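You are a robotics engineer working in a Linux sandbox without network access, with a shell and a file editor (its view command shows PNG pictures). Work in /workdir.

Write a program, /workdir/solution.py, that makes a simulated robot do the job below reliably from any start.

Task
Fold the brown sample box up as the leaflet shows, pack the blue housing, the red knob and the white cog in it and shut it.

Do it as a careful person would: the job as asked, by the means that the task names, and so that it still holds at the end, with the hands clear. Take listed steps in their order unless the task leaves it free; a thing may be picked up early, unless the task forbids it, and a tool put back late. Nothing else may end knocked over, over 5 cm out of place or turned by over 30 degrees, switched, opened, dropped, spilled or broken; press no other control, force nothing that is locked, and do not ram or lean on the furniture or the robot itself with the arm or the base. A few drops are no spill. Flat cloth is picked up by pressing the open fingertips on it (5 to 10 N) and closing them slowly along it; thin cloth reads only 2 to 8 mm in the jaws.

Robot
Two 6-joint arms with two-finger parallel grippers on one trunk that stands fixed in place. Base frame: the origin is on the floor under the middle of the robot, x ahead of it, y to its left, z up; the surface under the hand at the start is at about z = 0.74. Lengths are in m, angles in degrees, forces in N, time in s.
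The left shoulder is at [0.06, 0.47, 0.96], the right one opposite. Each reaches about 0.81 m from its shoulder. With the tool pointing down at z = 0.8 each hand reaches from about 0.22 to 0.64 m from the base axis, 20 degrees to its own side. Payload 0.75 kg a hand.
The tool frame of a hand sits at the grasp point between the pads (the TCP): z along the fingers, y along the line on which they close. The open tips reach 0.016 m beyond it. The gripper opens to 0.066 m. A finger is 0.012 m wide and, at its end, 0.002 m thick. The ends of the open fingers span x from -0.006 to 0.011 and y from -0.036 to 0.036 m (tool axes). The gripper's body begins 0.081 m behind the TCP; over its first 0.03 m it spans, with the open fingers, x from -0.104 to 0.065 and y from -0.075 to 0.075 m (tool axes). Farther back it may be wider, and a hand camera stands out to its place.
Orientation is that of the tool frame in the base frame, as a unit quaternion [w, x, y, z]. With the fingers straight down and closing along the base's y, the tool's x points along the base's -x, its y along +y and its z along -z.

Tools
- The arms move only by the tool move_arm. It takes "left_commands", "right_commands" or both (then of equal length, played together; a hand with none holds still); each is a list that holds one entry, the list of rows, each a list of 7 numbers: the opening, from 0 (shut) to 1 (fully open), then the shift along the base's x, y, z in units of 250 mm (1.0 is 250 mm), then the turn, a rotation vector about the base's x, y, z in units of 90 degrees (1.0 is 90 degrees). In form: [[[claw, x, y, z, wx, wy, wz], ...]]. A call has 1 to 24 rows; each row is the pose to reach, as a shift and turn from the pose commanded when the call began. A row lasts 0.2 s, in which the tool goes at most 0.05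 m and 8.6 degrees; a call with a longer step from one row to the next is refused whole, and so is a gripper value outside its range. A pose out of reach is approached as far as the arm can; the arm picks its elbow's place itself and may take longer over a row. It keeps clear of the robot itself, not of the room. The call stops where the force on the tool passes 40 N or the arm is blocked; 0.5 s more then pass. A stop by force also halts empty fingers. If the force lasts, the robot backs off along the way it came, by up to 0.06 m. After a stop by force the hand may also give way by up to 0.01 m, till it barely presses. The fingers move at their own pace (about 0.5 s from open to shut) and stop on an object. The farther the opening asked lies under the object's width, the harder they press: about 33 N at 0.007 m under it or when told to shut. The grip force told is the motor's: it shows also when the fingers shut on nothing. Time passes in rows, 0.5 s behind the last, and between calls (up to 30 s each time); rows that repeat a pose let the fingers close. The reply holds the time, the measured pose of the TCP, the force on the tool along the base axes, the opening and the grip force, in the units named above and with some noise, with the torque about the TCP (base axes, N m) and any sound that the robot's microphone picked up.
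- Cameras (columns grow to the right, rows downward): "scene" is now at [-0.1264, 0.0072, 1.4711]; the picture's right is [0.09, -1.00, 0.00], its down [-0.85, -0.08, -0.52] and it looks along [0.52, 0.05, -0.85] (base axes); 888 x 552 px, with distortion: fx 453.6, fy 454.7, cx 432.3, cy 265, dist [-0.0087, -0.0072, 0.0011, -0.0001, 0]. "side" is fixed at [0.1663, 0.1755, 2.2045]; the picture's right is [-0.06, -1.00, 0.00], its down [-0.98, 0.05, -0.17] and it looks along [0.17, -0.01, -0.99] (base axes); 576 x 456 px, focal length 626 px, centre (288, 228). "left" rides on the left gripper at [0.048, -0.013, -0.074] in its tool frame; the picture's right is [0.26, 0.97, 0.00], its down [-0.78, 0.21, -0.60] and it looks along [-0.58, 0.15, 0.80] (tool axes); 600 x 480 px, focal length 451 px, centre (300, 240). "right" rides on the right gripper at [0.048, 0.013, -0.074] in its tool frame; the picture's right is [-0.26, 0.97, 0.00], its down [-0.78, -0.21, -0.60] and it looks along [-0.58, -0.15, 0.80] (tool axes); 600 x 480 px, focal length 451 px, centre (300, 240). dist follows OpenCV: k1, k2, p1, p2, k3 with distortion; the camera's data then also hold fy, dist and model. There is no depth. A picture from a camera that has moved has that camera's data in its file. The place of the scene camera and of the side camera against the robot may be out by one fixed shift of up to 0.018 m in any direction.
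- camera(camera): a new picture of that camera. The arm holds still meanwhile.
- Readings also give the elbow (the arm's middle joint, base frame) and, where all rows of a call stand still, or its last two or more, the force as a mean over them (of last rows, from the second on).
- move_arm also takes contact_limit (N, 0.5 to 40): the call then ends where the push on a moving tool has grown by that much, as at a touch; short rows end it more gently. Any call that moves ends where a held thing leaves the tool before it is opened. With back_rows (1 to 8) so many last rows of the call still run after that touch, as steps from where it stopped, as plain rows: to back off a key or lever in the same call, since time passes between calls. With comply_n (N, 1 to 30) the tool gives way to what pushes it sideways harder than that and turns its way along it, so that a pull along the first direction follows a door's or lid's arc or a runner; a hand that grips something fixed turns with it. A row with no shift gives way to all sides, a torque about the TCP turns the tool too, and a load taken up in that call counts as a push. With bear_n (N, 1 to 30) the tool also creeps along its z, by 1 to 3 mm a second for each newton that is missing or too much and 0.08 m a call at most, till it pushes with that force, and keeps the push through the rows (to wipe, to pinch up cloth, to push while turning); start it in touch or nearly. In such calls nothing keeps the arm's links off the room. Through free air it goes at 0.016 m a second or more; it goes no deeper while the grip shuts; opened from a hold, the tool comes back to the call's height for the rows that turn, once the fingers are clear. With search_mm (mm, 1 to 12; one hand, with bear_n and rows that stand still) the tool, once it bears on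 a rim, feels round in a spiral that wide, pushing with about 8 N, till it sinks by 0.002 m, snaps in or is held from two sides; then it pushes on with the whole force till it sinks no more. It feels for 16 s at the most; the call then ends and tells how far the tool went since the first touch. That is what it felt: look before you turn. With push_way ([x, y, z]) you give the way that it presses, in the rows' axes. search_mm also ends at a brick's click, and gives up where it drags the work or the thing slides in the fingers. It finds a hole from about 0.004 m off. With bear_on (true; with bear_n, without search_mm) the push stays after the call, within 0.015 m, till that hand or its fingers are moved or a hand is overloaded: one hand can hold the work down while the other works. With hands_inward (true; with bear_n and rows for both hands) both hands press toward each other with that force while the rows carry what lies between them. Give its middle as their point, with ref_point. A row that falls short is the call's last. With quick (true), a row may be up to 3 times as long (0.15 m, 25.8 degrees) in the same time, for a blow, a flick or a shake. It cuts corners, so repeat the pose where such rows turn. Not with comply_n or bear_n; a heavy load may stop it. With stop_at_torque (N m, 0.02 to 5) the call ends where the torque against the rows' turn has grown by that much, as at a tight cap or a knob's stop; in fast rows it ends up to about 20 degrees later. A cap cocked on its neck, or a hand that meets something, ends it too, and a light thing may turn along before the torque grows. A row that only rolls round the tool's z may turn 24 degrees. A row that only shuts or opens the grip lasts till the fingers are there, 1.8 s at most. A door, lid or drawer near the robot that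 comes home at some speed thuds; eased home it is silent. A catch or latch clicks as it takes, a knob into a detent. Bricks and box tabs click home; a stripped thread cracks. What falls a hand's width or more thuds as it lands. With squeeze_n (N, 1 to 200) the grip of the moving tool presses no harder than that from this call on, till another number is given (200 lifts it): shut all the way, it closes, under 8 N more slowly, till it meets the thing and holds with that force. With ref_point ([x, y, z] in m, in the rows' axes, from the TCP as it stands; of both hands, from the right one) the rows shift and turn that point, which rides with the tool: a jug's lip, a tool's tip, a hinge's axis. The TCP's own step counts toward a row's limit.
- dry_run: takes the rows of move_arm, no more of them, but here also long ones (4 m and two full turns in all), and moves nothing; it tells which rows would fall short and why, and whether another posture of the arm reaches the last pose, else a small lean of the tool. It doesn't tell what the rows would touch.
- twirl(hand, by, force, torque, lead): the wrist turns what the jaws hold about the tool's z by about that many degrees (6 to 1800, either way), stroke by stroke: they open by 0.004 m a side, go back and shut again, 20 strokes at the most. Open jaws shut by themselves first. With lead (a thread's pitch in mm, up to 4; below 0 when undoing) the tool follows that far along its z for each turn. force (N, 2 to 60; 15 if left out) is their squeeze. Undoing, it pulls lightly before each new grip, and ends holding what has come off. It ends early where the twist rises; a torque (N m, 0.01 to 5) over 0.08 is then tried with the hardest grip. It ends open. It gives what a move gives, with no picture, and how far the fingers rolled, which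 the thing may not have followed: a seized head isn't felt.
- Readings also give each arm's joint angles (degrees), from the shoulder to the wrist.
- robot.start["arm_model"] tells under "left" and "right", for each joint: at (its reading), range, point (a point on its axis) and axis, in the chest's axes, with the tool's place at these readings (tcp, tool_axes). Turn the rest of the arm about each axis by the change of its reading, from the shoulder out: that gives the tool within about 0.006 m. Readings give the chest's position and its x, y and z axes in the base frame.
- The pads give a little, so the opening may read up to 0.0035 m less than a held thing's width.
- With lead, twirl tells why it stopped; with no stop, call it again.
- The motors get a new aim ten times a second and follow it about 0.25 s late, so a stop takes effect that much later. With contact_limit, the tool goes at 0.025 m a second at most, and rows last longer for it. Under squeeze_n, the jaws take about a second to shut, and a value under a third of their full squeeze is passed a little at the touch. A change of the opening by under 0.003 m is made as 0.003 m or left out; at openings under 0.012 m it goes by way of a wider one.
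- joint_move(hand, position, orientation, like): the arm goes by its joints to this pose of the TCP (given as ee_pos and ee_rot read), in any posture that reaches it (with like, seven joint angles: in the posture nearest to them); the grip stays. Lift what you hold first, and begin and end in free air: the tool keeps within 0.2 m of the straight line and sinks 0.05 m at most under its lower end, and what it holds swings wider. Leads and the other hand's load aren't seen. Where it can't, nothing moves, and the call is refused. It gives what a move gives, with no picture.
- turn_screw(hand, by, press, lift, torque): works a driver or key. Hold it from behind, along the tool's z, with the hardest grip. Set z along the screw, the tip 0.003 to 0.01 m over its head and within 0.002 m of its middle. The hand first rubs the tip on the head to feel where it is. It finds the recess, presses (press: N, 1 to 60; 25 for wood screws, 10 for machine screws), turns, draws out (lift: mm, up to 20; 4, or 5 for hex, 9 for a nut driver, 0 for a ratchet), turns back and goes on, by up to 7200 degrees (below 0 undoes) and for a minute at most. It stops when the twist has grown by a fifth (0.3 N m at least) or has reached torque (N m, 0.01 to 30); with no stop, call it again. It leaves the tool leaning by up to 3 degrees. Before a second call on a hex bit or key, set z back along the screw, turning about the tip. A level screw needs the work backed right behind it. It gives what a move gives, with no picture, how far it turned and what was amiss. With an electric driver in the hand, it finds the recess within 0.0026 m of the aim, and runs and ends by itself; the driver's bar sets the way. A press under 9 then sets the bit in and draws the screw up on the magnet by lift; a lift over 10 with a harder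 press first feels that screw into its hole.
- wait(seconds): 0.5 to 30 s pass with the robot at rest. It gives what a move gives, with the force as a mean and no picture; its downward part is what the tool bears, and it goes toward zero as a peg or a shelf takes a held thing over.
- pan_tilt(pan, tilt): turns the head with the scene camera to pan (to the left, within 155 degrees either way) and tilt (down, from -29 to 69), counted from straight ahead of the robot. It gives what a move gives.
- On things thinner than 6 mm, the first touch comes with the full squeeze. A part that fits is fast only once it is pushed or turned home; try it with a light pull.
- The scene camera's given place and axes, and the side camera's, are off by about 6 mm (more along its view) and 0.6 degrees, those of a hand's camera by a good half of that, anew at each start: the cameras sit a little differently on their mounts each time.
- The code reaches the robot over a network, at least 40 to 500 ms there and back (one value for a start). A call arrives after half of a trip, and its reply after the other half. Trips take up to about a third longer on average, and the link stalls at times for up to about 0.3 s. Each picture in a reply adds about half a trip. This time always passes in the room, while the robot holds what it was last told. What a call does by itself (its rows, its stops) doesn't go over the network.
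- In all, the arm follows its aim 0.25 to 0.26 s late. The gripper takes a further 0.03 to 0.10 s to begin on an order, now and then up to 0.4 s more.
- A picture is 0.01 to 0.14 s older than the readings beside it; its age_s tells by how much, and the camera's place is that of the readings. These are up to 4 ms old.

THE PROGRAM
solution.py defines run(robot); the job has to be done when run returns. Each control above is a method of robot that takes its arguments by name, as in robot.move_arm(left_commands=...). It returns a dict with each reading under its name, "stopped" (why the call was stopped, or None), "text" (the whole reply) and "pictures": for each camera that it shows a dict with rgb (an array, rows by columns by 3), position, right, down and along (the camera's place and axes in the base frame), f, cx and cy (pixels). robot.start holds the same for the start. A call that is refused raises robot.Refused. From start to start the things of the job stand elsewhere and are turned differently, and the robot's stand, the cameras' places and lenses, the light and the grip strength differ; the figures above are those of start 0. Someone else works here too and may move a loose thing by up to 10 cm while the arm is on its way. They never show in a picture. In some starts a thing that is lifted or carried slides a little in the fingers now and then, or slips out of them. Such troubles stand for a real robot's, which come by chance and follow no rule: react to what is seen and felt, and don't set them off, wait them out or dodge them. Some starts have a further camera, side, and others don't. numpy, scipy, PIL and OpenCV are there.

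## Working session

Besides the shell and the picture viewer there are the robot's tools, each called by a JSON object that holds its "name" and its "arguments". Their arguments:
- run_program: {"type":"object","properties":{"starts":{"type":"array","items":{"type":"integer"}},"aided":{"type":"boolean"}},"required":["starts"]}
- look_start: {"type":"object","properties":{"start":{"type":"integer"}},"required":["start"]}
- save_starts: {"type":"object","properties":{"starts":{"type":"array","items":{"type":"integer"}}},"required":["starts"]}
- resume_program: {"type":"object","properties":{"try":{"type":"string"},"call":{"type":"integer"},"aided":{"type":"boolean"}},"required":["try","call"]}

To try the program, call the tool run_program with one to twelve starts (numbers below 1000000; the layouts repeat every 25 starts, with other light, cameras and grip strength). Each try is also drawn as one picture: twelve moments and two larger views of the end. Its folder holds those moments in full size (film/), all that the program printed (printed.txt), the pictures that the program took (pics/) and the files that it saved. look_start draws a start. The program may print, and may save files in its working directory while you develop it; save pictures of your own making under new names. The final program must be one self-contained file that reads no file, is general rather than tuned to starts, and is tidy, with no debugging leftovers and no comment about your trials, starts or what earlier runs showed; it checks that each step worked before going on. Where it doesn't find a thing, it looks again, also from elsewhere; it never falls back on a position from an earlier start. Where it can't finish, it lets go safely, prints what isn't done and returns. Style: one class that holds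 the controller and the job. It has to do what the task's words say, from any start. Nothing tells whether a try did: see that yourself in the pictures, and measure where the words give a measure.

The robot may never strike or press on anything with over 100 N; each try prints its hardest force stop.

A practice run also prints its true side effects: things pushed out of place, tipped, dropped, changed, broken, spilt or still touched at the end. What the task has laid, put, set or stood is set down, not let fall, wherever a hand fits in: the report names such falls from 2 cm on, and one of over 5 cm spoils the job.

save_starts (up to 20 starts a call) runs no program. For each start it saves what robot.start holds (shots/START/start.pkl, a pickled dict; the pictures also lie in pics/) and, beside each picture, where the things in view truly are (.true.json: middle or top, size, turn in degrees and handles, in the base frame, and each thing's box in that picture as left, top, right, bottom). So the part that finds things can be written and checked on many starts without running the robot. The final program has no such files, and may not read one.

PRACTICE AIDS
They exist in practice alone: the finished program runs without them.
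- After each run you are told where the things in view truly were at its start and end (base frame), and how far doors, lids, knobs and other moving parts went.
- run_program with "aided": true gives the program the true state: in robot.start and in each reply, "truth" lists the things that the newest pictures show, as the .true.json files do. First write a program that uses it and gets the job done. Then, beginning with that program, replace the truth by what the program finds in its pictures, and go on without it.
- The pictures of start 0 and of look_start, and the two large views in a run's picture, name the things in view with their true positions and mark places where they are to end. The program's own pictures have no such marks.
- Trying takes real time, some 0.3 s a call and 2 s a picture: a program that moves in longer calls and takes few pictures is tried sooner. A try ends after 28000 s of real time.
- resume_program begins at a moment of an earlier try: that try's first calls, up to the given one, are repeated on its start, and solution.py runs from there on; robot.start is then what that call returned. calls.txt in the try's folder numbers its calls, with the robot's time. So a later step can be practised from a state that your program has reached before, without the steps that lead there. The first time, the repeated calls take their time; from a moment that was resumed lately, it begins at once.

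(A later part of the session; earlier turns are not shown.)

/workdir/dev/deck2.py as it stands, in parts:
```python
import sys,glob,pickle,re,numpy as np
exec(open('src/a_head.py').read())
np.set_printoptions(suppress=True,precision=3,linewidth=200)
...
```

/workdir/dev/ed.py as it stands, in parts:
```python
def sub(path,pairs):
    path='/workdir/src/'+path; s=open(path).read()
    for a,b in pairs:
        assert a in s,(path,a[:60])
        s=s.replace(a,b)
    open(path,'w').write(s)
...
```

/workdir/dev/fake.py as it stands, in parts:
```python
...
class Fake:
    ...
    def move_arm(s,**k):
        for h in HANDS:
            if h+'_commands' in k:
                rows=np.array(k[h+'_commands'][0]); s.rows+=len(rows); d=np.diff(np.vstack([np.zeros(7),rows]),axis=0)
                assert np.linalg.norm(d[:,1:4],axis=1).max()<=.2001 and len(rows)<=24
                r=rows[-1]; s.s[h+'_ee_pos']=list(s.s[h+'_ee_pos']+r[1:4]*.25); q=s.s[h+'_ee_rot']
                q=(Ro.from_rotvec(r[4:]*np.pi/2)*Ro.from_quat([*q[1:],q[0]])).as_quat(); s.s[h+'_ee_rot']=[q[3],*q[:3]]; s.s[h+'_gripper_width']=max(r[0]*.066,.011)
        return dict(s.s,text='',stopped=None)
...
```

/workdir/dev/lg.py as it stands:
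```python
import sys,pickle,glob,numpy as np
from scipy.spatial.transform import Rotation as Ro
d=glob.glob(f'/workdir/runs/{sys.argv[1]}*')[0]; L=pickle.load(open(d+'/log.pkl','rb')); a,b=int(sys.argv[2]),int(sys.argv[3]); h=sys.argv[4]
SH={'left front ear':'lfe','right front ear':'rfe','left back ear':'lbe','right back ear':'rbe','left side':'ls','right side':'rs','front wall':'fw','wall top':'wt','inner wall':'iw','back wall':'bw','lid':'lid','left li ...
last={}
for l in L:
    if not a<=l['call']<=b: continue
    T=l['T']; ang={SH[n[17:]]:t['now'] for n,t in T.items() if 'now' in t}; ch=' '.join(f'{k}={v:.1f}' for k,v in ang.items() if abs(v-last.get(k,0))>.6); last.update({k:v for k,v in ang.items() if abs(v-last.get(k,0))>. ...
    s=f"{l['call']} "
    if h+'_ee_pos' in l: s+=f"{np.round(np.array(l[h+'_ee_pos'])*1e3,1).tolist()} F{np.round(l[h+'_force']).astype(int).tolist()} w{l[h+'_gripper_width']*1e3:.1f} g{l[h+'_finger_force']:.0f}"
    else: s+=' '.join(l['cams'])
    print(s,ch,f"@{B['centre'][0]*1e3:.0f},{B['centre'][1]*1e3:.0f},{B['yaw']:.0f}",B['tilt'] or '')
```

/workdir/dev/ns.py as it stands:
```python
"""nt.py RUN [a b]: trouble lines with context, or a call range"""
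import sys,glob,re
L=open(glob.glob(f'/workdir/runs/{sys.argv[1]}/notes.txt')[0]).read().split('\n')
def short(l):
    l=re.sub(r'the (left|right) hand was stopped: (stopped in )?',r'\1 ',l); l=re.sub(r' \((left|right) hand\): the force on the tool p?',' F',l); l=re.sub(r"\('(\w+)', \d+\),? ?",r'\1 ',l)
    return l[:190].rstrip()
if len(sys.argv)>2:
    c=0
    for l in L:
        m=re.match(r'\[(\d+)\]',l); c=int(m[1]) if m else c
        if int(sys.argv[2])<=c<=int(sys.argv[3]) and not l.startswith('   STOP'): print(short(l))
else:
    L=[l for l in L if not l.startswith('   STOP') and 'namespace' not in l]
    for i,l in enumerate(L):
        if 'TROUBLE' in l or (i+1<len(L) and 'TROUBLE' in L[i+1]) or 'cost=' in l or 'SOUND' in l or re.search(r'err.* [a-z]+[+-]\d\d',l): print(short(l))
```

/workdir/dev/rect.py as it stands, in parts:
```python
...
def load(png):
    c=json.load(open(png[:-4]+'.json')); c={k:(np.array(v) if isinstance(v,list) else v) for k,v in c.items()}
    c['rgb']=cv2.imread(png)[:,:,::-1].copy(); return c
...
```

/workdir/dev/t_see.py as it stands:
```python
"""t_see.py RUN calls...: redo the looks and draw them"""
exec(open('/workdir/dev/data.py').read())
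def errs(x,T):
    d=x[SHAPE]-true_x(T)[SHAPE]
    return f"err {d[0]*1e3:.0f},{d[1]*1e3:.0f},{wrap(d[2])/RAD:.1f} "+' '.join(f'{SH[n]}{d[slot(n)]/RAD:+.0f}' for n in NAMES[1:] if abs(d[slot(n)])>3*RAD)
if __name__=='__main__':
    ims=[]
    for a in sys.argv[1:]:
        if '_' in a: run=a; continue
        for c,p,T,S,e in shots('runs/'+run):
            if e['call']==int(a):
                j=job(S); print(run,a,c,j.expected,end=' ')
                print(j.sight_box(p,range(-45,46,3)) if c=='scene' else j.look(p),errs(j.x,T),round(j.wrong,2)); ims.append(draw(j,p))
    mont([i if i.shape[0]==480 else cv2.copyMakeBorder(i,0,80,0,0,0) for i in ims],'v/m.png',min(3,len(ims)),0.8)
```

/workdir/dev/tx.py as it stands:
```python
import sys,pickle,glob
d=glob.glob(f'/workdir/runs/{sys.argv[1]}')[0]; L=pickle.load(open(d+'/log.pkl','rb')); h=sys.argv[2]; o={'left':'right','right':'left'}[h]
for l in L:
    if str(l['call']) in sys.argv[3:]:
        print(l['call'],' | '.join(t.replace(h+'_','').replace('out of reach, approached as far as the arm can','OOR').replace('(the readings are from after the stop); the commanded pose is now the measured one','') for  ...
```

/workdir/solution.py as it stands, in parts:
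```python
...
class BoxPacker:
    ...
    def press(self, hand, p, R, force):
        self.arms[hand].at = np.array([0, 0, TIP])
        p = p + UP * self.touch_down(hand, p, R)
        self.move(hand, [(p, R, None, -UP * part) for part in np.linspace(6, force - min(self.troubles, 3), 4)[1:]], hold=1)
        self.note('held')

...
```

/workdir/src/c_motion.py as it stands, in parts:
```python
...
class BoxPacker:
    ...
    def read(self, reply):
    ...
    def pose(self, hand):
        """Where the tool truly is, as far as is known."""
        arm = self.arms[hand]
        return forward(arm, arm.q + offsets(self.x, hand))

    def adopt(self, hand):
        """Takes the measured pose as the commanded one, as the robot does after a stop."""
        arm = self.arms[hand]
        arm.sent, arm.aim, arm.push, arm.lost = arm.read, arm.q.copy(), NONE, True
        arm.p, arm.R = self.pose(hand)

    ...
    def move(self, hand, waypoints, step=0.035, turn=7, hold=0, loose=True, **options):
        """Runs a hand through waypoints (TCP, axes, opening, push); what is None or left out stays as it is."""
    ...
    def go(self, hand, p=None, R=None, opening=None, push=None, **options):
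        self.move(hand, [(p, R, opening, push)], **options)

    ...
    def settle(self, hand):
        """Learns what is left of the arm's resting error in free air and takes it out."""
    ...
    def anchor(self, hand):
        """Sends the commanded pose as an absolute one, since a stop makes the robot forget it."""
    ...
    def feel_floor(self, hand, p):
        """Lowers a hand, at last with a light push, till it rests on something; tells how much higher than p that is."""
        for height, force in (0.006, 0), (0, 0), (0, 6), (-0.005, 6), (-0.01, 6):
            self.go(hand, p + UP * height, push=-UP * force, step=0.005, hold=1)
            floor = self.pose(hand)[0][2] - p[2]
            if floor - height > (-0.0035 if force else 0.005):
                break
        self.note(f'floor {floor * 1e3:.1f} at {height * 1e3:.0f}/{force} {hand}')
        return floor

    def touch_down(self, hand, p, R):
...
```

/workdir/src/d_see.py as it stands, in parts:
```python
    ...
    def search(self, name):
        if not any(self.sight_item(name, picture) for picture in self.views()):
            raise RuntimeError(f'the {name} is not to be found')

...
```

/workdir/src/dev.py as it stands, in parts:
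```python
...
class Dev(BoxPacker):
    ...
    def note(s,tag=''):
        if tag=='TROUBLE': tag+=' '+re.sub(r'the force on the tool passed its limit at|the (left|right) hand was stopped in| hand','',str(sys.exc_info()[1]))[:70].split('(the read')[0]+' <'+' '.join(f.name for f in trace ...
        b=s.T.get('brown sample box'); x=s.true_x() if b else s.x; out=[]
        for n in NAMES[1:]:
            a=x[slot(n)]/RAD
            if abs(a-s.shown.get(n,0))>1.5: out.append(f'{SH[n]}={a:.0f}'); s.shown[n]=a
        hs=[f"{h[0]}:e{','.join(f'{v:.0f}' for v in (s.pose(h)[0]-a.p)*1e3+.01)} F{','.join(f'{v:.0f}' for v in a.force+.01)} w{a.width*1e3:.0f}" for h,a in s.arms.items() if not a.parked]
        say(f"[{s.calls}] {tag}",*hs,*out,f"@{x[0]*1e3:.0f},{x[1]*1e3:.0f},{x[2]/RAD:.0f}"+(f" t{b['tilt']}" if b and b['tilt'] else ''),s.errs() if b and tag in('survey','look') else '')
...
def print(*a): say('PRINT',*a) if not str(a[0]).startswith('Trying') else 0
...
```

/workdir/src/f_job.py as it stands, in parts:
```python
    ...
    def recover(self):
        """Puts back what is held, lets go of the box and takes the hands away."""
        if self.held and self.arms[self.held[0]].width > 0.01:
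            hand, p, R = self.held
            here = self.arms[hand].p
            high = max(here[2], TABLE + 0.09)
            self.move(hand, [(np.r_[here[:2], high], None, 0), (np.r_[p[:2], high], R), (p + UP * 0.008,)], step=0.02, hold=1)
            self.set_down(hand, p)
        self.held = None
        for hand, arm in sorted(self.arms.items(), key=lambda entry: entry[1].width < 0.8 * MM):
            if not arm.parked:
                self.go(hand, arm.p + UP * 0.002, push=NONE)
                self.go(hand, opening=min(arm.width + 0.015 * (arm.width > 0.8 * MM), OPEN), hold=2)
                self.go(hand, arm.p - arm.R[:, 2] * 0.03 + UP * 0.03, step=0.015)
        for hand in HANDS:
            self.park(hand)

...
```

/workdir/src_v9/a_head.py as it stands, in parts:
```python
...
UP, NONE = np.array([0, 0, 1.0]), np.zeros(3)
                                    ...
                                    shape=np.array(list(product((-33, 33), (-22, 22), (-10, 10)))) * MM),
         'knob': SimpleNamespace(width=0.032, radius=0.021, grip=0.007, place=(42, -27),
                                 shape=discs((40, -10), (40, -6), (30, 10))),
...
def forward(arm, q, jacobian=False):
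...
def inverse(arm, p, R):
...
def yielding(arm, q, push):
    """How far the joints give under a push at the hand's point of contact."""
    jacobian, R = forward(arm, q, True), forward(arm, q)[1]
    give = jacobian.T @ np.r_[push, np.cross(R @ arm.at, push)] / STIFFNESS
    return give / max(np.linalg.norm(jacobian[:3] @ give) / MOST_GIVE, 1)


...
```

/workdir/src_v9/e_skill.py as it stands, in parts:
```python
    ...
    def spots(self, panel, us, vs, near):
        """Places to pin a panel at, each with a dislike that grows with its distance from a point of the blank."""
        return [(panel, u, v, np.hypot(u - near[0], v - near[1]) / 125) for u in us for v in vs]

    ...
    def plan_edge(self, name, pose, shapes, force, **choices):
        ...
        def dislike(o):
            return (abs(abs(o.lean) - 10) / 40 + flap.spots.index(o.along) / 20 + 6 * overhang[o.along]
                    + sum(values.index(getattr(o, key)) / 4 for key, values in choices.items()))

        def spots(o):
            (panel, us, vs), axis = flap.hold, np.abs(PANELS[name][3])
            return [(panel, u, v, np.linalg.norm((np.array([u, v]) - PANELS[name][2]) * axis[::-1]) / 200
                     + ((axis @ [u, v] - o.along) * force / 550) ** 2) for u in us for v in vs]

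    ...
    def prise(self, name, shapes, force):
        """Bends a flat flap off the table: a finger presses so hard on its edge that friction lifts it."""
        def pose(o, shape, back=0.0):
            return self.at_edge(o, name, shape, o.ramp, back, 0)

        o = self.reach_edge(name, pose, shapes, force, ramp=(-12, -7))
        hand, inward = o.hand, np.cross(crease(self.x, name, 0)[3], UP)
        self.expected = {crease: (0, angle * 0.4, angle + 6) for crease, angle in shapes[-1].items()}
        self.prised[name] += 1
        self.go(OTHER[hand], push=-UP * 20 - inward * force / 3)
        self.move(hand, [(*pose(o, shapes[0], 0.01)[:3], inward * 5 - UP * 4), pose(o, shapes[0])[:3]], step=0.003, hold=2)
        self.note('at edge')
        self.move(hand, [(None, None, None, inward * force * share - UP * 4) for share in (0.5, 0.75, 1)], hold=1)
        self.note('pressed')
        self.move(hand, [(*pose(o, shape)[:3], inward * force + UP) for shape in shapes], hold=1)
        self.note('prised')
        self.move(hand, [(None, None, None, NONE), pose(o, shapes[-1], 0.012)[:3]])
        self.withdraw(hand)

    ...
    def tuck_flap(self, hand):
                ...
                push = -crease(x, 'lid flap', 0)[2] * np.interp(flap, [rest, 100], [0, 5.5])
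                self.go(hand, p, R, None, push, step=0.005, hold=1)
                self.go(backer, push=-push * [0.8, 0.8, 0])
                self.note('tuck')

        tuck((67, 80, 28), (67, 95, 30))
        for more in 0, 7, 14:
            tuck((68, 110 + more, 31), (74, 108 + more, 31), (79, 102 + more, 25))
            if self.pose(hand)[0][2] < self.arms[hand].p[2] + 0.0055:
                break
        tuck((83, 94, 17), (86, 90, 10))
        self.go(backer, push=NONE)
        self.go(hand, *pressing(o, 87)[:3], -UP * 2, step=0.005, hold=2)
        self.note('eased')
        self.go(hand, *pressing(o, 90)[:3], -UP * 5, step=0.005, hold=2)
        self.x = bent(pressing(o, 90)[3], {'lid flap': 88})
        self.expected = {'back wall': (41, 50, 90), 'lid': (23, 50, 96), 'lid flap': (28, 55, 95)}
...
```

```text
truly, at the end (base frame, m): brown sample box middle [0.377, -0.046, 0.741], turned 0.0 degrees; blue housing middle [0.376, -0.008, 0.753], turned -55.0 degrees; brown sample box inside top [0.377, -0.044, 0.743], turned 0.0 degrees; red knob middle [0.417, -0.076, 0.753], turned -42.0 degrees; white cog middle [0.334, -0.078, 0.753], turned 112.0 degrees; spacer tube middle [0.275, -0.757, 0.828], turned -90.0 degrees; trimmed frame middle [0.467, -0.726, 0.815], turned 179.0 degrees; brown sample box wall top middle [0.377, -0.125, 0.795], turned to 78.8 degrees (shut 90.0, open 0.0); brown sample box left front ear middle [0.315, -0.124, 0.768], turned to 89.6 degrees (shut 90.0, open 0.0); brown sample box front wall middle [0.377, -0.128, 0.768], turned to 89.6 degrees (shut 90.0, open 0.0); brown sample box inner wall middle [0.377, -0.121, 0.77], turned to 100.3 degrees (shut 90.0, open 0.0); brown sample box lid flap middle [0.377, -0.116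, 0.77], turned to 86.6 degrees (shut 90.0, open 0.0); spacer tube middle [0.275, -0.817, 0.828], turned -90.0 degrees; trimmed frame middle [0.451, -0.794, 0.815], turned -1.0 degrees; brown sample box right front ear middle [0.44, -0.125, 0.768], turned to 89.6 degrees (shut 90.0, open 0.0); peg board middle [0.275, -0.787, 0.76], turned -90.0 degrees
truly, parts that move: brown sample box inner wall turns from 90 (shut) to 0 (open) degrees: -0 at the start, -0 to 112.5 on the way, 100.3 at the end; brown sample box wall top turns from 90 (shut) to 0 (open) degrees: -0 at the start, -0 to 98.1 on the way, 78.8 at the end; brown sample box front wall turns from 90 (shut) to 0 (open) degrees: -0 at the start, -0.7 to 90.5 on the way, 89.6 at the end; brown sample box right front ear turns from 90 (shut) to 0 (open) degrees: -0 at the start, -76.3 to 148.3 on the way, 89.6 at the end; brown sample box back wall turns from 90 (shut) to 0 (open) degrees: -0 at the start, -0.8 to 90.5 on the way, 87.7 at the end; brown sample box lid turns from 90 (shut) to 0 (open) degrees: -0 at the start, -0.6 to 93.2 on the way, 93.2 at the end; brown sample box left front ear turns from 90 (shut) to 0 (open) degrees: -0 at the start, -72.9 to 145.5 on the way, 89.6 at the end; brown sample box left back ear turns from 90 (shut) to 0 (open) degrees: 0 at the start, -72.9 to 149.8 on the way, 89.5 at the end

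start 60: the program ran to its end; ended at 1548 s after 847 calls; force stops 0; side effects: none; picture: runs/076_start60/film.png
truly, at the start (base frame, m): brown sample box middle [0.411, -0.118, 0.741], turned 8.0 degrees; blue housing middle [0.333, 0.333, 0.75], turned 149.0 degrees; brown sample box inside top [0.411, -0.117, 0.743], turned 8.0 degrees; red knob middle [0.674, -0.168, 0.75], turned -162.0 degrees; white cog middle [0.307, -0.316, 0.75], turned -13.0 degrees; brown sample box lid middle [0.38, 0.091, 0.741], turned to 0.0 degrees (shut 90.0, open 0.0); brown sample box left lid wing middle [0.273, 0.078, 0.741], turned to 0.0 degrees (shut 90.0, open 0.0); brown sample box front wall middle [0.427, -0.225, 0.741], turned to -0.0 degrees (shut 90.0, open 0.0); brown sample box left front ear middle [0.31, -0.242, 0.741], turned to -0.0 degrees (shut 90.0, open 0.0); brown sample box lid flap middle [0.365, 0.188, 0.741], turned to 0.0 degrees (shut 90.0, open 0.0); brown sample box left side middle [0.294, -0.136, 0.741], turned to 0.0 degrees (shut 90.0, open 0.0); brown sample box wall top middle [0.431, -0.255, 0.741], turned to -0.0 degrees (shut 90.0, open 0.0); brown sample box back wall middle [0.395, -0.011, 0.741], turned to -0.0 degrees (shut 90.0, open 0.0); brown sample box inner wall middle [0.435, -0.284, 0.741], turned to -0.0 degrees (shut 90.0, open 0.0); brown sample box left back ear middle [0.278, -0.029, 0.741], turned to 0.0 degrees (shut 90.0, open 0.0); brown sample box right lid wing middle [0.486, 0.11, 0.741], turned to 0.0 degrees (shut 90.0, open 0.0)
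truly, at the end (base frame, m): brown sample box middle [0.384, -0.042, 0.741], turned -2.0 degrees; blue housing middle [0.383, -0.006, 0.753], turned 123.0 degrees; brown sample box inside top [0.384, -0.04, 0.743], turned -2.0 degrees; red knob middle [0.428, -0.065, 0.753], turned -102.0 degrees; white cog middle [0.34, -0.069, 0.753], turned 10.0 degrees; spacer tube middle [0.325, -0.757, 0.828], turned -90.0 degrees; brown sample box wall top middle [0.381, -0.12, 0.795], turned to 79.9 degrees (shut 90.0, open 0.0); trimmed frame middle [0.517, -0.726, 0.815], turned 179.0 degrees; brown sample box left front ear middle [0.319, -0.118, 0.768], turned to 89.6 degrees (shut 90.0, open 0.0); spacer tube middle [0.325, -0.817, 0.828], turned -90.0 degrees; brown sample box front wall middle [0.381, -0.123, 0.768], turned to 89.6 degrees (shut 90.0, open 0.0); brown sample box inner wall middle [0.381, -0.116, 0.77], turned to 99.2 degrees (shut 90.0, open 0.0); brown sample box lid flap middle [0.381, -0.113, 0.769], turned to 88.8 degrees (shut 90.0, open 0.0); peg board middle [0.325, -0.787, 0.76], turned -90.0 degrees; brown sample box right front ear middle [0.443, -0.122, 0.768], turned to 89.6 degrees (shut 90.0, open 0.0); trimmed frame middle [0.501, -0.794, 0.815], turned -1.0 degrees
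truly, parts that move: brown sample box lid turns from 90 (shut) to 0 (open) degrees: 0 at the start, -0.7 to 91.4 on the way, 91.4 at the end; brown sample box left lid wing turns from 90 (shut) to 0 (open) degrees: 0 at the start, 0 to 162.4 on the way, 96.4 at the end; brown sample box front wall turns from 90 (shut) to 0 (open) degrees: -0 at the start, -0 to 90.5 on the way, 89.6 at the end; brown sample box left front ear turns from 90 (shut) to 0 (open) degrees: -0 at the start, -71 to 147.7 on the way, 89.6 at the end; brown sample box lid flap turns from 90 (shut) to 0 (open) degrees: 0 at the start, 0 to 114.4 on the way, 88.8 at the end; brown sample box left side turns from 90 (shut) to 0 (open) degrees: 0 at the start, 0 to 158.6 on the way, 89.4 at the end; brown sample box wall top turns from 90 (shut) to 0 (open) degrees: -0 at the start, -0 to 98.3 on the way, 79.9 at the end; brown sample box back wall turns from 90 (shut) to 0 (open) degrees: -0 at the start, -0.7 to 90.5 on the way, 90 at the end
```

```bash
cd /workdir && cp -r src src_v10; for r in runs/076_*; do echo "$r $(grep PRINT $r/notes.txt | cut -c1-70)"; grep TROUBLE $r/notes.txt | cut -c1-150; done; grep -vE 'floor|held' runs/076_start50/notes.txt | cut -c1-150 | tail -52
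```

```text
runs/076_start30 PRINT The box is folded, packed and shut.
runs/076_start32 PRINT The box is folded, packed and shut.
[740] TROUBLE the knob was not caught <pack transfer> r:e-2,-0,-3 F-1,0,-7 w0 @381,-35,0 
runs/076_start34 PRINT The box is folded, packed and shut.
[352] TROUBLE  row 19 (right):  40 N  <fold_ear> l:e0,0,0 F3,-2,-1 w0 r:e0,0,0 F4,3,1 w16 ls=77 lbe=99 @365,-36,173 
[849] TROUBLE the cog is not where it was seen <pack transfer> r:e-0,-0,0 F-6,-5,3 w66 @378,36,-179 
runs/076_start50 PRINT Not done: fold the other side, fold the left front ear, fold the
runs/076_start51 PRINT The box is folded, packed and shut.
runs/076_start53 PRINT The box is folded, packed and shut.
[802] TROUBLE  row 2 (right):  40 N  <pack transfer set_down feel_floor go> r:e0,0,0 F-4,-3,2 w32 @381,-38,0 
runs/076_start54 PRINT The box is folded, packed and shut.
runs/076_start57 PRINT The box is folded, packed and shut.
runs/076_start58 PRINT The box is folded, packed and shut.
runs/076_start60 PRINT The box is folded, packed and shut.
[152] survey @422,-39,2 err -4,3,-0.0  w0.04
[153] survey @422,-39,2 err -4,3,0.0  w0.04
[176] at edge l:e1,6,-2 F-13,21,11 w66 r:e1,-1,-0 F13,4,19 w0 @422,-39,2 
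[177] pressed l:e1,6,-2 F-17,7,8 w66 r:e1,-1,-0 F13,5,18 w0 @422,-39,2 
[178] SHORT  can: row 2 (row 2: the arm would meet the other arm; short by 0.012 m and 1.0 degrees) l:e-4,6,-26 F-14,-0,-8 w66 r:e1,-1,-0 F13,5,18 w0 
[178] prised l:e-4,6,-26 F-14,-0,-8 w66 r:e1,-1,-0 F13,5,18 w0 @422,-39,2 
[184] survey @422,-39,3 err -3,2,-0.7  w0.03
[185] survey @422,-39,3 err -3,2,-0.7  w0.03
[209] at edge l:e0,2,-2 F-12,16,8 w66 r:e0,-1,-0 F16,6,19 w0 @422,-40,3 
[210] pressed l:e1,2,-2 F-20,14,4 w66 r:e0,-1,-0 F16,6,19 w0 @422,-40,3 
[211] SHORT  can: row 2 (row 2: the arm would meet the other arm; short by 0.013 m and 1.0 degrees) l:e-5,2,-26 F-9,-14,-8 w66 r:e0,-1,-0 F15,7,18 w0 
[211] prised l:e-5,2,-26 F-9,-14,-8 w66 r:e0,-1,-0 F15,7,18 w0 @422,-40,3 
[217] survey @421,-40,3 err -3,2,-0.5  w0.03
[218] survey @421,-40,3 err -3,3,-0.5  w0.03
[241] at edge l:e1,-1,-2 F-11,15,7 w66 r:e0,-1,-1 F16,7,21 w0 @421,-40,3 
[242] pressed l:e2,-1,-2 F-12,-4,5 w66 r:e0,-1,-1 F16,7,20 w0 @421,-40,3 
[243] SHORT  can: row 2 (row 2: the arm would meet the other arm; short by 0.018 m and 1.0 degrees) l:e-4,-1,-26 F-5,-19,-5 w66 r:e0,-1,-1 F17,7,21 w0
[243] prised l:e-4,-1,-26 F-5,-19,-5 w66 r:e0,-1,-1 F17,7,21 w0 @421,-40,3 
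   item housing scene None [0.4  0.53 0.75]
[249] survey @421,-40,3 err -3,2,-0.4  w0.04
   item housing scene None [0.4  0.53 0.75]
[250] survey @421,-40,3 err -3,2,-0.4  w0.04
[274] at edge l:e1,1,-2 F-10,13,8 w66 r:e2,2,-0 F16,7,17 w0 @421,-40,3 
[275] pressed l:e2,2,-2 F-10,-10,7 w66 r:e2,1,-0 F16,7,16 w0 @421,-40,3 
[276] SHORT  can: row 2 (row 2: the arm would meet the other arm; short by 0.011 m and 1.0 degrees) l:e-4,3,-22 F-4,-21,-8 w66 r:e2,2,-0 F16,7,17 w0 l
[276] prised l:e-4,3,-22 F-4,-21,-8 w66 r:e2,2,-0 F16,7,17 w0 @421,-40,3 
   item housing scene None [0.4  0.53 0.75]
[282] survey ls=0 @421,-40,3 err -4,2,-0.4  w0.03
   item housing scene None [0.4  0.53 0.75]
[283] survey @421,-40,3 err -4,2,-0.4  w0.03
[307] at edge l:e1,-11,-1 F-13,19,8 w66 r:e1,2,-1 F14,7,15 w0 @421,-40,3 
[308] pressed l:e2,-10,-1 F-12,-4,7 w66 r:e1,1,-1 F15,6,15 w0 @421,-40,3 
[309] SHORT  can: row 2 (row 2: the arm would meet the other arm; short by 0.022 m and 2.0 degrees) l:e-4,-10,-26 F-8,-16,-4 w66 r:e1,2,-1 F14,6,16 w0
[309] prised l:e-4,-10,-26 F-8,-16,-4 w66 r:e1,2,-1 F14,6,16 w0 @421,-40,3 
   item housing scene None [0.4  0.53 0.75]
[315] survey @420,-40,3 err -3,2,-0.1  w0.03
   item housing scene None [0.4  0.53 0.75]
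[316] survey @420,-40,3 err -3,2,-0.1  w0.04
[340] at edge l:e1,-2,-2 F-14,21,10 w66 r:e-1,1,-1 F17,10,16 w0 @420,-40,3 
[341] pressed l:e2,-1,-2 F-11,-9,7 w66 r:e-2,1,-1 F19,12,14 w0 @420,-41,3 
[342] SHORT  can: row 2 (row 2: the arm would meet the other arm; short by 0.013 m and 1.0 degrees) l:e-4,-0,-22 F-5,-22,-8 w66 r:e-2,1,-1 F19,10,14 w
[342] prised l:e-4,-0,-22 F-5,-22,-8 w66 r:e-2,1,-1 F19,10,14 w0 @420,-41,3 
   item housing scene None [0.4  0.53 0.75]
[348] survey ls=1 @420,-41,3 err -4,2,0.1  w0.03
   item housing scene None [0.4  0.53 0.75]
[349] survey @420,-41,3 err -4,2,0.1  w0.03
[373] at edge l:e1,-3,-1 F-14,18,10 w66 r:e-1,1,-0 F13,4,16 w0 @420,-41,3 
[374] pressed l:e2,-2,-1 F-8,-12,3 w66 r:e-1,1,-0 F12,4,17 w0 @420,-41,3 
[375] prised l:e50,37,14 F8,-13,-6 w66 r:e-2,0,-0 F8,1,17 w0 @420,-41,3 
[381] survey @419,-41,3 err -3,2,0.2  w0.03
[382] survey @419,-41,3 err -3,2,0.2  w0.04
PRINT Not done: fold the other side, fold the left front ear, fold the right front ear, fold the left back ear, fold the right back ear, lock the fron
```

```bash
cd /workdir && python3 dev/ns.py 076_start50 60 184 | cut -c1-170; python3 dev/tx.py 076_start50 left 175 176 177 178; python3 dev/t_see.py 076_start50 $(python3 - <<'E'
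import pickle
print(*[e['call'] for e in pickle.load(open('runs/076_start50/log.pkl','rb')) if e['state'] and 152<e['call']<176])
E
)
```

```text
[65] floor 0.9 at 0/6 left l:e1,1,1 F-1,3,12 w65 r:e0,0,-0 F7,8,10 w0 @429,12,21
[74] peak l:e4,3,4 F4,1,20 w66 r:e-0,0,-0 F6,7,11 w0 rs=151 rfe=-43 rbe=-43 @429,12,21
[81] survey rs=92 rfe=-32 rbe=-30 @429,12,21 err -3,4,-0.1  w0.04
[83] look l:e-0,-1,1 F-10,10,1 w66 @429,12,21 err -2,3,-0.1  w0.07
[85] survey @429,12,21 err -2,3,-0.1  w0.04
== 2 [85] fold one side
[95] floor -2.1 at 0/6 right r:e-1,-0,-2 F-6,-4,11 w66 @429,12,21
[97] gripped r:e0,0,-0 F-13,-7,3 w40 @429,12,21
[102] floor -1.8 at 0/6 right r:e-1,-1,-2 F-4,-1,11 w40 @429,12,21
[103] set down r:e-1,-1,-1 F-2,-0,7 w40 @429,12,21
[108] survey @429,12,21 err -3,3,-0.1  w0.03
[116] clamped l:e1,-2,1 F-8,4,5 w2 rs=90 @431,12,21
[121] survey @421,-38,2 err -3,4,-0.4  w0.03
[131] floor -2.4 at 0/6 right r:e2,0,-2 F-2,-2,5 w0 @421,-38,2
[132] held r:e2,0,-1 F-9,-8,24 w0 @421,-38,2
[142] floor 2.1 at 0/6 left l:e1,-2,2 F-6,13,10 w66 r:e2,0,-1 F10,9,16 w0 @421,-38,2
[144] at edge l:e1,1,-0 F-11,15,8 w66 r:e2,0,-1 F17,11,14 w0 @421,-38,2
[145] pressed l:e2,1,-0 F-16,5,4 w66 r:e1,-0,-1 F15,10,14 w0 @422,-39,2
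[146] SHORT  can: row 2 (row 2: the arm would meet the other arm; short by 0.007 m and 1.0 degrees) l:e-4,0,-26 F-14,-1,-9 w66 r:e1,-0,-1 F14,8,14 w0 @422,-39,2
[146] prised l:e-4,0,-26 F-14,-1,-9 w66 r:e1,-0,-1 F14,8,14 w0 @422,-39,2
[152] survey @422,-39,2 err -4,3,-0.0  w0.04
[153] survey @422,-39,2 err -4,3,0.0  w0.04
[162] floor -2.8 at 0/6 right r:e1,-1,-3 F3,2,8 w0 @422,-39,2
[163] held r:e1,-1,-0 F1,-2,27 w0 @422,-39,2
[174] floor 2.1 at 0/6 left l:e-1,2,2 F-5,11,18 w66 r:e1,-1,-0 F-3,-2,18 w0 @422,-39,2
[176] at edge l:e1,6,-2 F-13,21,11 w66 r:e1,-1,-0 F13,4,19 w0 @422,-39,2
[177] pressed l:e1,6,-2 F-17,7,8 w66 r:e1,-1,-0 F13,5,18 w0 @422,-39,2
[178] SHORT  can: row 2 (row 2: the arm would meet the other arm; short by 0.012 m and 1.0 degrees) l:e-4,6,-26 F-14,-0,-8 w66 r:e1,-1,-0 F13,5,18 w0 @422,-39,2
[178] prised l:e-4,6,-26 F-14,-0,-8 w66 r:e1,-1,-0 F13,5,18 w0 @422,-39,2
[184] survey @422,-39,3 err -3,2,-0.7  w0.03
175 ee_pos: [0.296, -0.0471, 0.7643] | force: [-4.9, 11.1, 19.5] | joint angles: [67.7, 50.0, 0.0, 69.6, -8.3, 49.4, -14.4] | right joints allow a turn about the tool's z of: [140.0, -200.0]
176 ee_pos: [0.3075, -0.0425, 0.7642] | force: [-13.5, 20.7, 10.7] | joint angles: [66.3, 50.5, 0.0, 68.5, -7.6, 50.4, -16.2]
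177 ee_pos: [0.3081, -0.0427, 0.7641] | force: [-17.4, 6.8, 7.5] | joint angles: [66.2, 50.5, 0.0, 68.5, -7.6, 50.4, -15.8]
178 ee_pos: [0.3084, -0.0428, 0.7642] | force: [-13.6, -0.1, -7.9] | joint angles: [66.2, 50.5, 0.0, 68.5, -7.6, 50.3, -15.0] | left hand OOR: row 2 (row 2: the arm would meet the other arm; short by 0.012 m and 1.0 degrees)
076_start50 153 scene {} True err -4,3,0.0  0.04
076_start50 156 right {} True err -3,3,0.0  0.0
076_start50 168 left {} True err -3,1,0.2  0.0
```

View /workdir/v/m.png

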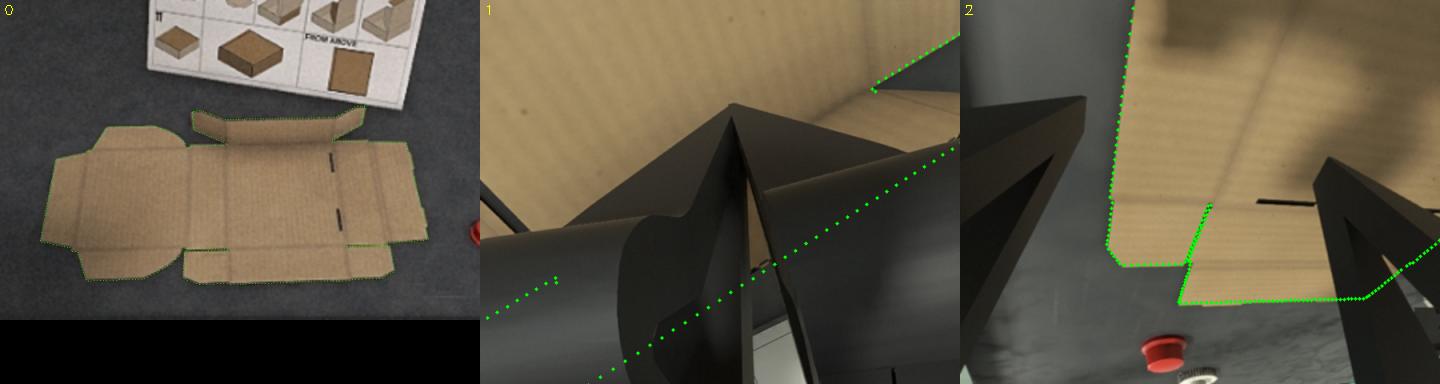

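```bash
cd /workdir && for r in runs/076_* runs/074_*; do echo -n "${r:5} "; grep -A1 ' prised ' $r/notes.txt | grep -v '^--' | python3 -c "
import sys,re
for l in sys.stdin:
    if 'prised' in l:
        m=re.search(r'[lr]:e(\S+) F(\S+) w6',l); a=re.findall(r'(ls|rs|iw|lw|rw|fl)=(\d+)',l); print(m[1].split(',')[2]+':'+(a[0][0]+a[0][1] if a else 'X'),end=' ')
"; echo; done; python3 dev/ns.py 076_start34 322 353 | cut -c1-150;  python3 dev/ns.py 076_start53 790 815 | cut -c1-150; python3 dev/ns.py 076_start32 730 742 | cut -c1-150
```

```text
076_start30 3:ls32 7:rs38 8:iw18 3:lw33 5:rw39 12:fl47 
076_start32 4:rs34 8:ls40 8:iw15 13:lw50 2:rw32 14:fl51 
076_start34 4:ls34 13:rs46 10:iw20 2:lw33 11:rw46 15:fl52 
076_start50 1:rs29 -26:X -26:X -26:X -26:X -22:X -26:X -22:X 14:X 
076_start51 19:ls56 3:rs33 10:iw3 17:lw58 2:rw31 17:fl58 
076_start53 1:rs30 16:ls51 8:iw15 4:lw36 1:rw30 18:fl59 
076_start54 14:ls47 3:rs32 11:iw16 19:lw64 1:rw30 15:fl53 
076_start57 2:rs31 8:ls40 9:iw18 10:lw45 1:rw30 6:fl38 
076_start58 4:rs34 5:ls35 8:iw15 12:lw9 2:rw32 10:fl44 
076_start60 3:ls34 2:rs31 9:iw15 5:lw38 0:rw28 12:fl47 
074_start25 3:rs32 6:ls37 7:iw15 10:lw12 3:rw33 14:fl51 
074_start26 13:ls47 0:rs29 8:iw15 5:lw36 3:rw33 10:fl43 
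074_start27 8:rs38 3:ls33 9:iw19 4:lw35 13:rw51 13:fl48 
074_start28 3:rs33 
074_start29 10:ls42 4:rs34 11:iw16 18:lw63 1:rw29 11:fl45 
074_start31 13:rs2 15:ls49 12:rs49 9:iw15 1:lw30 6:rw39 14:fl51 
074_start33 3:rs32 4:ls34 9:iw16 5:lw39 1:rw30 19:fl62 
074_start35 2:ls32 2:rs32 10:iw15 14:lw55 2:rw31 14:fl51 
074_start36 0:rs28 9:ls40 9:iw21 3:lw34 2:rw32 13:fl48 
074_start37 12:ls44 3:rs32 9:iw16 3:lw34 4:rw35 16:fl54 
[322] peak l:e3,-2,-0 F-3,5,1 w2 r:e0,0,0 F2,3,11 w0 rs=90 rfe=145 @367,9,180
[330] survey rfe=83 @366,10,180 err 3,-2,-0.4  w0.01
== 5 [330] fold the right front ear
[340] floor -1.6 at 0/6 left l:e-2,1,-2 F-6,7,10 w0 @367,10,180
[341] held l:e-2,1,-0 F-5,8,25 w0 @367,10,180
[351] clamped l:e-8,-4,-0 F2,-3,12 w0 r:e7,-2,3 F17,12,-0 w4 @369,-42,177
[352] TROUBLE  row 19 (right):  40 N  <fold_ear> l:e0,0,0 F3,-2,-1 w0 r:e0,0,0 F4,3,1 w16 ls=77 lbe=99 @365,-36,173
[792] floor -0.8 at 0/6 right r:e-3,0,-1 F-1,-1,10 w66 @381,-38,0
[794] gripped r:e-4,1,-1 F4,2,1 w36 @381,-38,0
[802] TROUBLE  row 2 (right):  40 N  <pack transfer set_down feel_floor go> r:e0,0,0 F-4,-3,2 w32 @381,-38,0
[805] floor 17.6 at 6/0 right r:e4,8,12 F2,2,5 w32 @381,-38,0
[806] set down r:e3,4,11 F-0,-1,-8 w32 @381,-38,0
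[814] survey @381,-38,0 err -1,-3,-1.0  w0.02
[738] floor -1.3 at 0/6 right r:e-2,-1,-1 F4,1,10 w66 @381,-35,0
[740] gripped r:e-2,-0,-3 F-1,0,-7 w0 @381,-35,0
[740] TROUBLE the knob was not caught <pack transfer> r:e-2,-0,-3 F-1,0,-7 w0 @381,-35,0
```

```bash
cd /workdir && python3 dev/lg.py 076_start34 341 352 right | cut -c1-130; python3 dev/lg.py 076_start53 792 806 right | cut -c1-110; cat > dev/it.py <<'E'
import sys,pickle,glob
L=pickle.load(open(glob.glob(f'/workdir/runs/{sys.argv[1]}*')[0]+'/log.pkl','rb')); last={}
for l in L:
    for n in('blue housing','red knob','white cog'):
        t=l['T'].get(n)
        if t and int(sys.argv[2])<=l['call']<=int(sys.argv[3]):
            v=([round(c*1e3) for c in t['centre']],t.get('tilt'))
            if last.get(n)!=v: print(l['call'],n.split()[1],*v,end='; ')
            last[n]=v
print()
E
python3 dev/it.py 076_start53 785 840; python3 dev/it.py 076_start32 725 745; python3 dev/it.py 076_start34 840 852
```

```text
341 [311.0, -448.3, 991.6] F[8, 2, 3] w0.0 g26 lfe=85.3 ls=90.9 lbe=-40.7 rfe=82.9 rs=91.1 rbe=-40.3 @367,10,180 
342 [311.0, -448.3, 991.6] F[8, 2, 2] w0.0 g26  @367,10,180 
343 [473.5, -94.8, 836.8] F[-15, -12, 1] w65.7 g0  @367,10,180 
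344 [477.7, -94.5, 836.7] F[-15, -13, 0] w65.7 g0  @367,10,180 
345 [476.1, -95.9, 837.6] F[13, 11, -3] w65.7 g0  @367,10,180 
346 right  @367,10,180 
347 [478.5, -96.0, 773.0] F[-1, 0, 3] w65.7 g0 wt=1.1 @372,-41,178 
348 [479.3, -97.5, 774.5] F[12, 11, -6] w65.7 g0  @372,-41,178 
349 [479.2, -94.8, 775.7] F[4, 4, -5] w65.7 g0  @372,-41,178 
350 [456.9, -108.1, 778.3] F[18, 14, -6] w12.5 g1 ls=91.9 bw=-0.7 @371,-42,177 
351 [458.0, -110.7, 778.0] F[17, 12, 0] w4.2 g28 ls=89.9 lbe=-39.5 @369,-42,177 
352 [451.0, -117.8, 777.0] F[4, 3, 1] w16.3 g23 ls=77.1 lbe=99.3 bw=0.0 @365,-36,173 
792 [393.2, -411.8, 756.6] F[-1, -1, 10] w65.5 g0 lw=100.8 lbe=88.5 bw=41.6 lid=4.8 rfe=89.6 fl=50.1 ls=89.9 r
793 [390.4, -412.6, 760.5] F[0, -1, -8] w65.5 g0  @381,-38,0 
794 [391.9, -411.3, 762.6] F[4, 2, 1] w36.0 g17  @381,-38,0 
795 [417.6, -122.6, 830.6] F[-10, -9, 1] w36.0 g18  @381,-38,0 
796 [422.6, -66.8, 801.9] F[-10, -11, 3] w36.0 g17  @381,-38,0 
797 [421.3, -64.3, 806.8] F[2, 0, -8] w36.0 g17  @381,-38,0 
798 [423.0, -65.2, 806.7] F[1, 2, -5] w36.0 g17  @381,-38,0 
799 [423.7, -64.6, 775.3] F[-1, -3, 4] w36.0 g17  @381,-38,0 
800 [424.1, -63.9, 774.0] F[3, 2, 4] w35.6 g17  @381,-38,0 
801 [423.4, -64.7, 767.3] F[2, 2, 4] w35.6 g17  @381,-38,0 
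802 [423.2, -65.8, 765.9] F[-4, -4, 2] w32.4 g17  @381,-38,0 
803 [399.6, -403.7, 803.5] F[2, 0, 4] w32.4 g17  @381,-38,0 
804 [400.3, -403.9, 783.3] F[1, 1, 4] w32.4 g16  @381,-38,0 
805 [400.5, -404.2, 781.2] F[2, 2, 4] w32.4 g17  @381,-38,0 
806 [399.6, -407.6, 793.0] F[0, -1, -8] w32.4 g17  @381,-38,0 
785 housing [381, -3, 753] 0; 785 knob [394, -413, 750] 0; 785 cog [429, -303, 750] 0; 794 knob [395, -413, 751] 4; 795 knob [422, -126, 819] 4; 796 knob [427, -70, 791] 4; 797 knob [426, -67, 795] 4; 798 knob [427, -68, 795] 4; 799 knob [428, -68, 764] 4; 800 knob [428, -67, 763] 4; 801 knob [428, -68, 756] 4; 802 knob [426, -67, 753] 0; 803 knob [403, -404, 791] 2; 804 knob [404, -404, 771] 2; 805 knob [404, -404, 769] 2; 806 knob [403, -407, 780] 1; 807 knob [403, -408, 750] 0; 827 knob [404, -409, 750] 0; 828 knob [424, -110, 824] 1; 829 knob [427, -68, 777] 0; 830 knob [423, -69, 775] 1; 831 knob [423, -67, 775] 0; 832 knob [423, -65, 763] 1; 833 knob [422, -66, 761] 1; 834 knob [422, -67, 753] 0; 835 knob [421, -67, 753] 0; 837 knob [422, -67, 753] 0; 
725 housing [377, 0, 753] 0; 725 knob [469, -390, 750] 0; 725 cog [378, -420, 750] 0; 733 knob [547, -405, 750] 0; 
840 housing [376, 7, 753] 0; 840 knob [335, 58, 755] 0; 840 cog [409, -441, 750] 0; 841 knob [334, 59, 753] 0; 847 cog [480, -484, 750] 0; 
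```

```bash
cd /workdir && python3 - <<'E'
exec(open('/workdir/dev/ed.py').read())
sub('e_skill.py',[('''        self.note('prised')
''','''        for pull in 4, 7, 10, 13:
            self.note('prised')
            if self.lag(hand) > -0.006:
                break
            self.go(hand, push=inward * force + UP * pull, hold=1)
'''),
("            if self.pose(hand)[0][2] < self.arms[hand].p[2] + 0.0055:","            if self.lag(hand) < 0.0055:"),
("flap.spots.index(o.along) / 20 + 6 * overhang[o.along]\n","6 * overhang[o.along]\n                    + (flap.spots.index(o.along) - max(self.prised[name] - 1, 0)) % len(flap.spots) / 20\n"),
])
sub('c_motion.py',[('''    def adopt(self, hand):''','''    def lag(self, hand):
        """How much higher than its aim the tool is."""
        return self.pose(hand)[0][2] - self.arms[hand].p[2]

    def adopt(self, hand):'''),
('''            floor = self.pose(hand)[0][2] - p[2]
            if floor - height > (-0.0035 if force else 0.005):
                break
        self.note(f'floor {floor * 1e3:.1f} at {height * 1e3:.0f}/{force} {hand}')
        return floor
''','''            if self.lag(hand) > (-0.0035 if force else 0.005):
                break
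        self.note(f'floor {(height + self.lag(hand)) * 1e3:.1f} at {height * 1e3:.0f}/{force} {hand}')
        return height + self.lag(hand)
''')])
sub('f_job.py',[('''            self.move(hand, [(np.r_[here[:2], high], None, 0), (np.r_[p[:2], high], R), (p + UP * 0.008,)], step=0.02, hold=1)
''','''            self.go(hand, np.r_[here[:2], high], None, 0, step=0.02, hold=1)
            self.anchor(hand)
            self.move(hand, [(np.r_[p[:2], high], R), (p + UP * 0.016,)], step=0.02, hold=1)
            self.settle(hand)
''')])
sub('a_head.py',[("radius=0.021, grip=0.007,","radius=0.021, grip=0.009,")])
E
V=1 TRIES=8 python3 build.py 4 076_start50 2
```

```text
runs/076_start50/state_2.pkl call 85
```

{"name": "resume_program", "arguments": {"try": "076_start50", "call": 85, "aided": true}}

```text
start 50: the program ran to its end; ended at 496 s after 151 calls; force stops 0; side effects: none; picture: runs/077_start50/film.png
truly, at the start (base frame, m): brown sample box middle [0.43, 0.012, 0.741], turned 21.0 degrees; blue housing middle [0.398, 0.533, 0.75], turned 168.0 degrees; brown sample box inside top [0.429, 0.014, 0.743], turned 21.0 degrees; red knob middle [0.351, -0.314, 0.75], turned -62.0 degrees; white cog middle [0.512, -0.243, 0.75], turned -19.0 degrees; brown sample box left front ear middle [0.358, -0.13, 0.741], turned to -0.0 degrees (shut 90.0, open 0.0); brown sample box inner wall middle [0.49, -0.144, 0.741], turned to -0.0 degrees (shut 90.0, open 0.0); brown sample box wall top middle [0.479, -0.117, 0.741], turned to -0.0 degrees (shut 90.0, open 0.0); brown sample box front wall middle [0.469, -0.089, 0.741], turned to -0.0 degrees (shut 90.0, open 0.0); brown sample box left side middle [0.319, -0.03, 0.741], turned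 to 0.0 degrees (shut 90.0, open 0.0); brown sample box right front ear middle [0.578, -0.046, 0.741], turned to -0.0 degrees (shut 90.0, open 0.0); brown sample box lid middle [0.354, 0.21, 0.741], turned to 0.0 degrees (shut 90.0, open 0.0); brown sample box left lid wing middle [0.252, 0.174, 0.741], turned to 0.0 degrees (shut 90.0, open 0.0); brown sample box back wall middle [0.391, 0.113, 0.741], turned to -0.0 degrees (shut 90.0, open 0.0); brown sample box left back ear middle [0.281, 0.07, 0.741], turned to 0.0 degrees (shut 90.0, open 0.0); brown sample box lid flap middle [0.318, 0.301, 0.741], turned to 0.0 degrees (shut 90.0, open 0.0)
truly, at the end (base frame, m): brown sample box middle [0.374, -0.009, 0.742], turned -1.0 degrees; blue housing middle [0.398, 0.533, 0.75], turned 168.0 degrees; brown sample box inside top [0.374, -0.007, 0.743], turned -1.0 degrees; red knob middle [0.351, -0.314, 0.75], turned -62.0 degrees; white cog middle [0.413, -0.407, 0.75], turned -35.0 degrees; brown sample box lid flap middle [0.38, 0.301, 0.742], turned to 0.0 degrees (shut 90.0, open 0.0); spacer tube middle [0.275, -0.707, 0.828], turned -90.0 degrees; trimmed frame middle [0.467, -0.676, 0.815], turned 179.0 degrees; brown sample box left lid wing middle [0.271, 0.208, 0.742], turned to 0.1 degrees (shut 90.0, open 0.0); brown sample box lid middle [0.378, 0.203, 0.742], turned to -0.0 degrees (shut 90.0, open 0.0); spacer tube middle [0.275, -0.767, 0.828], turned -90.0 degrees; trimmed frame middle [0.451, -0.744, 0.815], turned -1.0 degrees; brown sample box inner wall middle [0.371, -0.176, 0.742], turned to 0.0 degrees (shut 90.0, open 0.0); peg board middle [0.275, -0.737, 0.76], turned -90.0 degrees; brown sample box right lid wing middle [0.486,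 0.204, 0.742], turned to 0.0 degrees (shut 90.0, open 0.0); brown sample box wall top middle [0.371, -0.147, 0.741], turned to 0.0 degrees (shut 90.0, open 0.0)
truly, parts that move: brown sample box left front ear turns from 90 (shut) to 0 (open) degrees: -0 at the start, -70.1 to 147.8 on the way, 84.1 at the end; brown sample box inner wall turns from 90 (shut) to 0 (open) degrees: -0 at the start, -0 to -0 on the way, 0 at the end; brown sample box wall top turns from 90 (shut) to 0 (open) degrees: -0 at the start, -0 to -0 on the way, 0 at the end; brown sample box front wall turns from 90 (shut) to 0 (open) degrees: -0 at the start, -0 to -0 on the way, -0 at the end; brown sample box left side turns from 90 (shut) to 0 (open) degrees: 0 at the start, 0 to 158.3 on the way, 90.1 at the end; brown sample box right front ear turns from 90 (shut) to 0 (open) degrees: -0 at the start, -58.9 to -0 on the way, -31.8 at the end; brown sample box lid turns from 90 (shut) to 0 (open) degrees: 0 at the start, 0 to 0.1 on the way, -0 at the end; brown sample box left lid wing turns from 90 (shut) to 0 (open) degrees: 0 at the start, 0 to 0.1 on the way, 0.1 at the end
```

```bash
cd /workdir && grep -vE ' look | floor ' runs/077_*/notes.txt | cut -c1-170 | tail -32
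```

```text
    transfer right turn=0 spin=0 lean=0 cost=1.54e-18
[96] gripped r:e0,-1,0 F-9,-5,2 w40 @429,12,21 
[104] set down r:e1,-1,-1 F-4,-0,4 w40 @429,12,21 
[109] survey @429,12,21 err -3,3,-0.1  w0.04
    slide_box left right side alon=40 side=-1 lean=40 shar=1 flex=0 cost=1.91
[118] clamped l:e-0,2,-1 F3,-2,-1 w2 rs=90 @431,13,21 
[123] survey @415,-46,1 err -3,4,-0.3  w0.03
    reach_edge left side=-1 alon=0 lean=-8 ramp=-7 cost=0.365 | right turn=60 lean=25 roll=90 base u=50 v=-20 cost=1.71
[132] held r:e1,-1,-1 F-8,-6,22 w0 @415,-46,1 
[142] at edge l:e1,2,0 F-6,2,7 w66 r:e0,-1,-1 F16,8,15 w0 @415,-46,1 
[143] pressed l:e1,1,-0 F-16,5,8 w66 r:e1,-1,-1 F15,8,14 w0 @415,-46,1 
[144] prised l:e15,1,14 F-13,2,1 w66 r:e0,-2,-1 F13,6,15 w0 ls=49 @417,-47,2 
[150] survey ls=25 @417,-47,2 err -3,3,-0.5  w0.03
    reach_edge right side=-1 alon=0 lean=15 ramp=-7 tilt=0 cost=0.861 | left turn=-40 lean=45 roll=-45 base u=-10 v=40 cost=1.33
[160] held l:e1,-0,0 F10,-10,5 w0 @417,-47,2 
[180] peak l:e2,-0,-0 F2,-3,14 w0 r:e-4,2,2 F-11,-9,14 w66 ls=156 lfe=-60 lbe=-60 @417,-46,2 
[187] survey ls=94 lfe=-39 lbe=-39 @417,-46,2 err -2,2,-0.4  w0.03
    inspect right alon=-0.12 cost=0.0828
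[193] survey @417,-46,2 err -3,3,-0.5  w0.03
== 3 [193] fold the other side
    slide_box right left side alon=0 side=1 lean=0 shar=1 flex=0 cost=0.0411
[201] clamped r:e-1,0,0 F-7,-12,2 w2 @414,-47,1 
[206] survey @375,-8,-1 err -4,2,-0.7  w0.02
    w right side=-1 lean=0 cost=0.147 | left turn=-40 lean=45 roll=-45 base u=0 v=60 cost=1.14
[216] held l:e0,-1,0 F4,-5,6 w0 @375,-9,-1 
[226] clamped l:e-1,-0,0 F1,-4,11 w0 r:e0,2,0 F-2,-4,2 w2 lfe=14 @375,-8,-1 
[228] peak l:e-1,-0,0 F1,-3,11 w0 r:e0,4,0 F-5,-7,-1 w2 ls=89 lfe=148 @374,-8,-1 
[236] survey lfe=84 @374,-9,-1 err -4,3,-0.5  w0.02
== 4 [236] fold the left front ear
PRINT stop end step 4
```

```bash
cd /workdir && python3 - <<'E'
exec(open('/workdir/dev/ed.py').read())
sub('e_skill.py',[('''        self.move(hand, [(p, R, None, -UP * part) for part in np.linspace(6, force - min(self.troubles, 3), 4)[1:]], hold=1)
''','''        ramp = np.linspace((0.002, 9), (0, force - min(self.troubles, 3)), 3)
        self.move(hand, [(p + UP * height, R, None, -UP * part) for height, part in ramp], hold=1)
''')])
E
cat src/a_head.py > solution.py; cat >> solution.py <<'E'
def run(robot):
    arm=SimpleNamespace(sign=-1,shoulder=np.array([.06,.47,.96]),at=np.array([0,-.033,.016])); r=robot.start
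    w,*xyz=r['left_ee_rot']; q=inverse(arm,np.array(r['left_ee_pos']),Rotation.from_quat([*xyz,w]).as_matrix())
    d=forward(arm,q,True)@yielding(arm,q,UP*3); f=open('notes.txt','w'); print(d.round(4),file=f)
    for i in range(4):
        r=robot.move_arm(left_commands=[[[1,*(d[:3]/.25).tolist(),*(d[3:]/np.pi*2).tolist()]]*2])
        print(r['left_ee_pos'],r['left_force'],[t['now'] for t in r.get('truth',[]) if 'left side' in t['name']],file=f)
E
```

```text
(no output)
```

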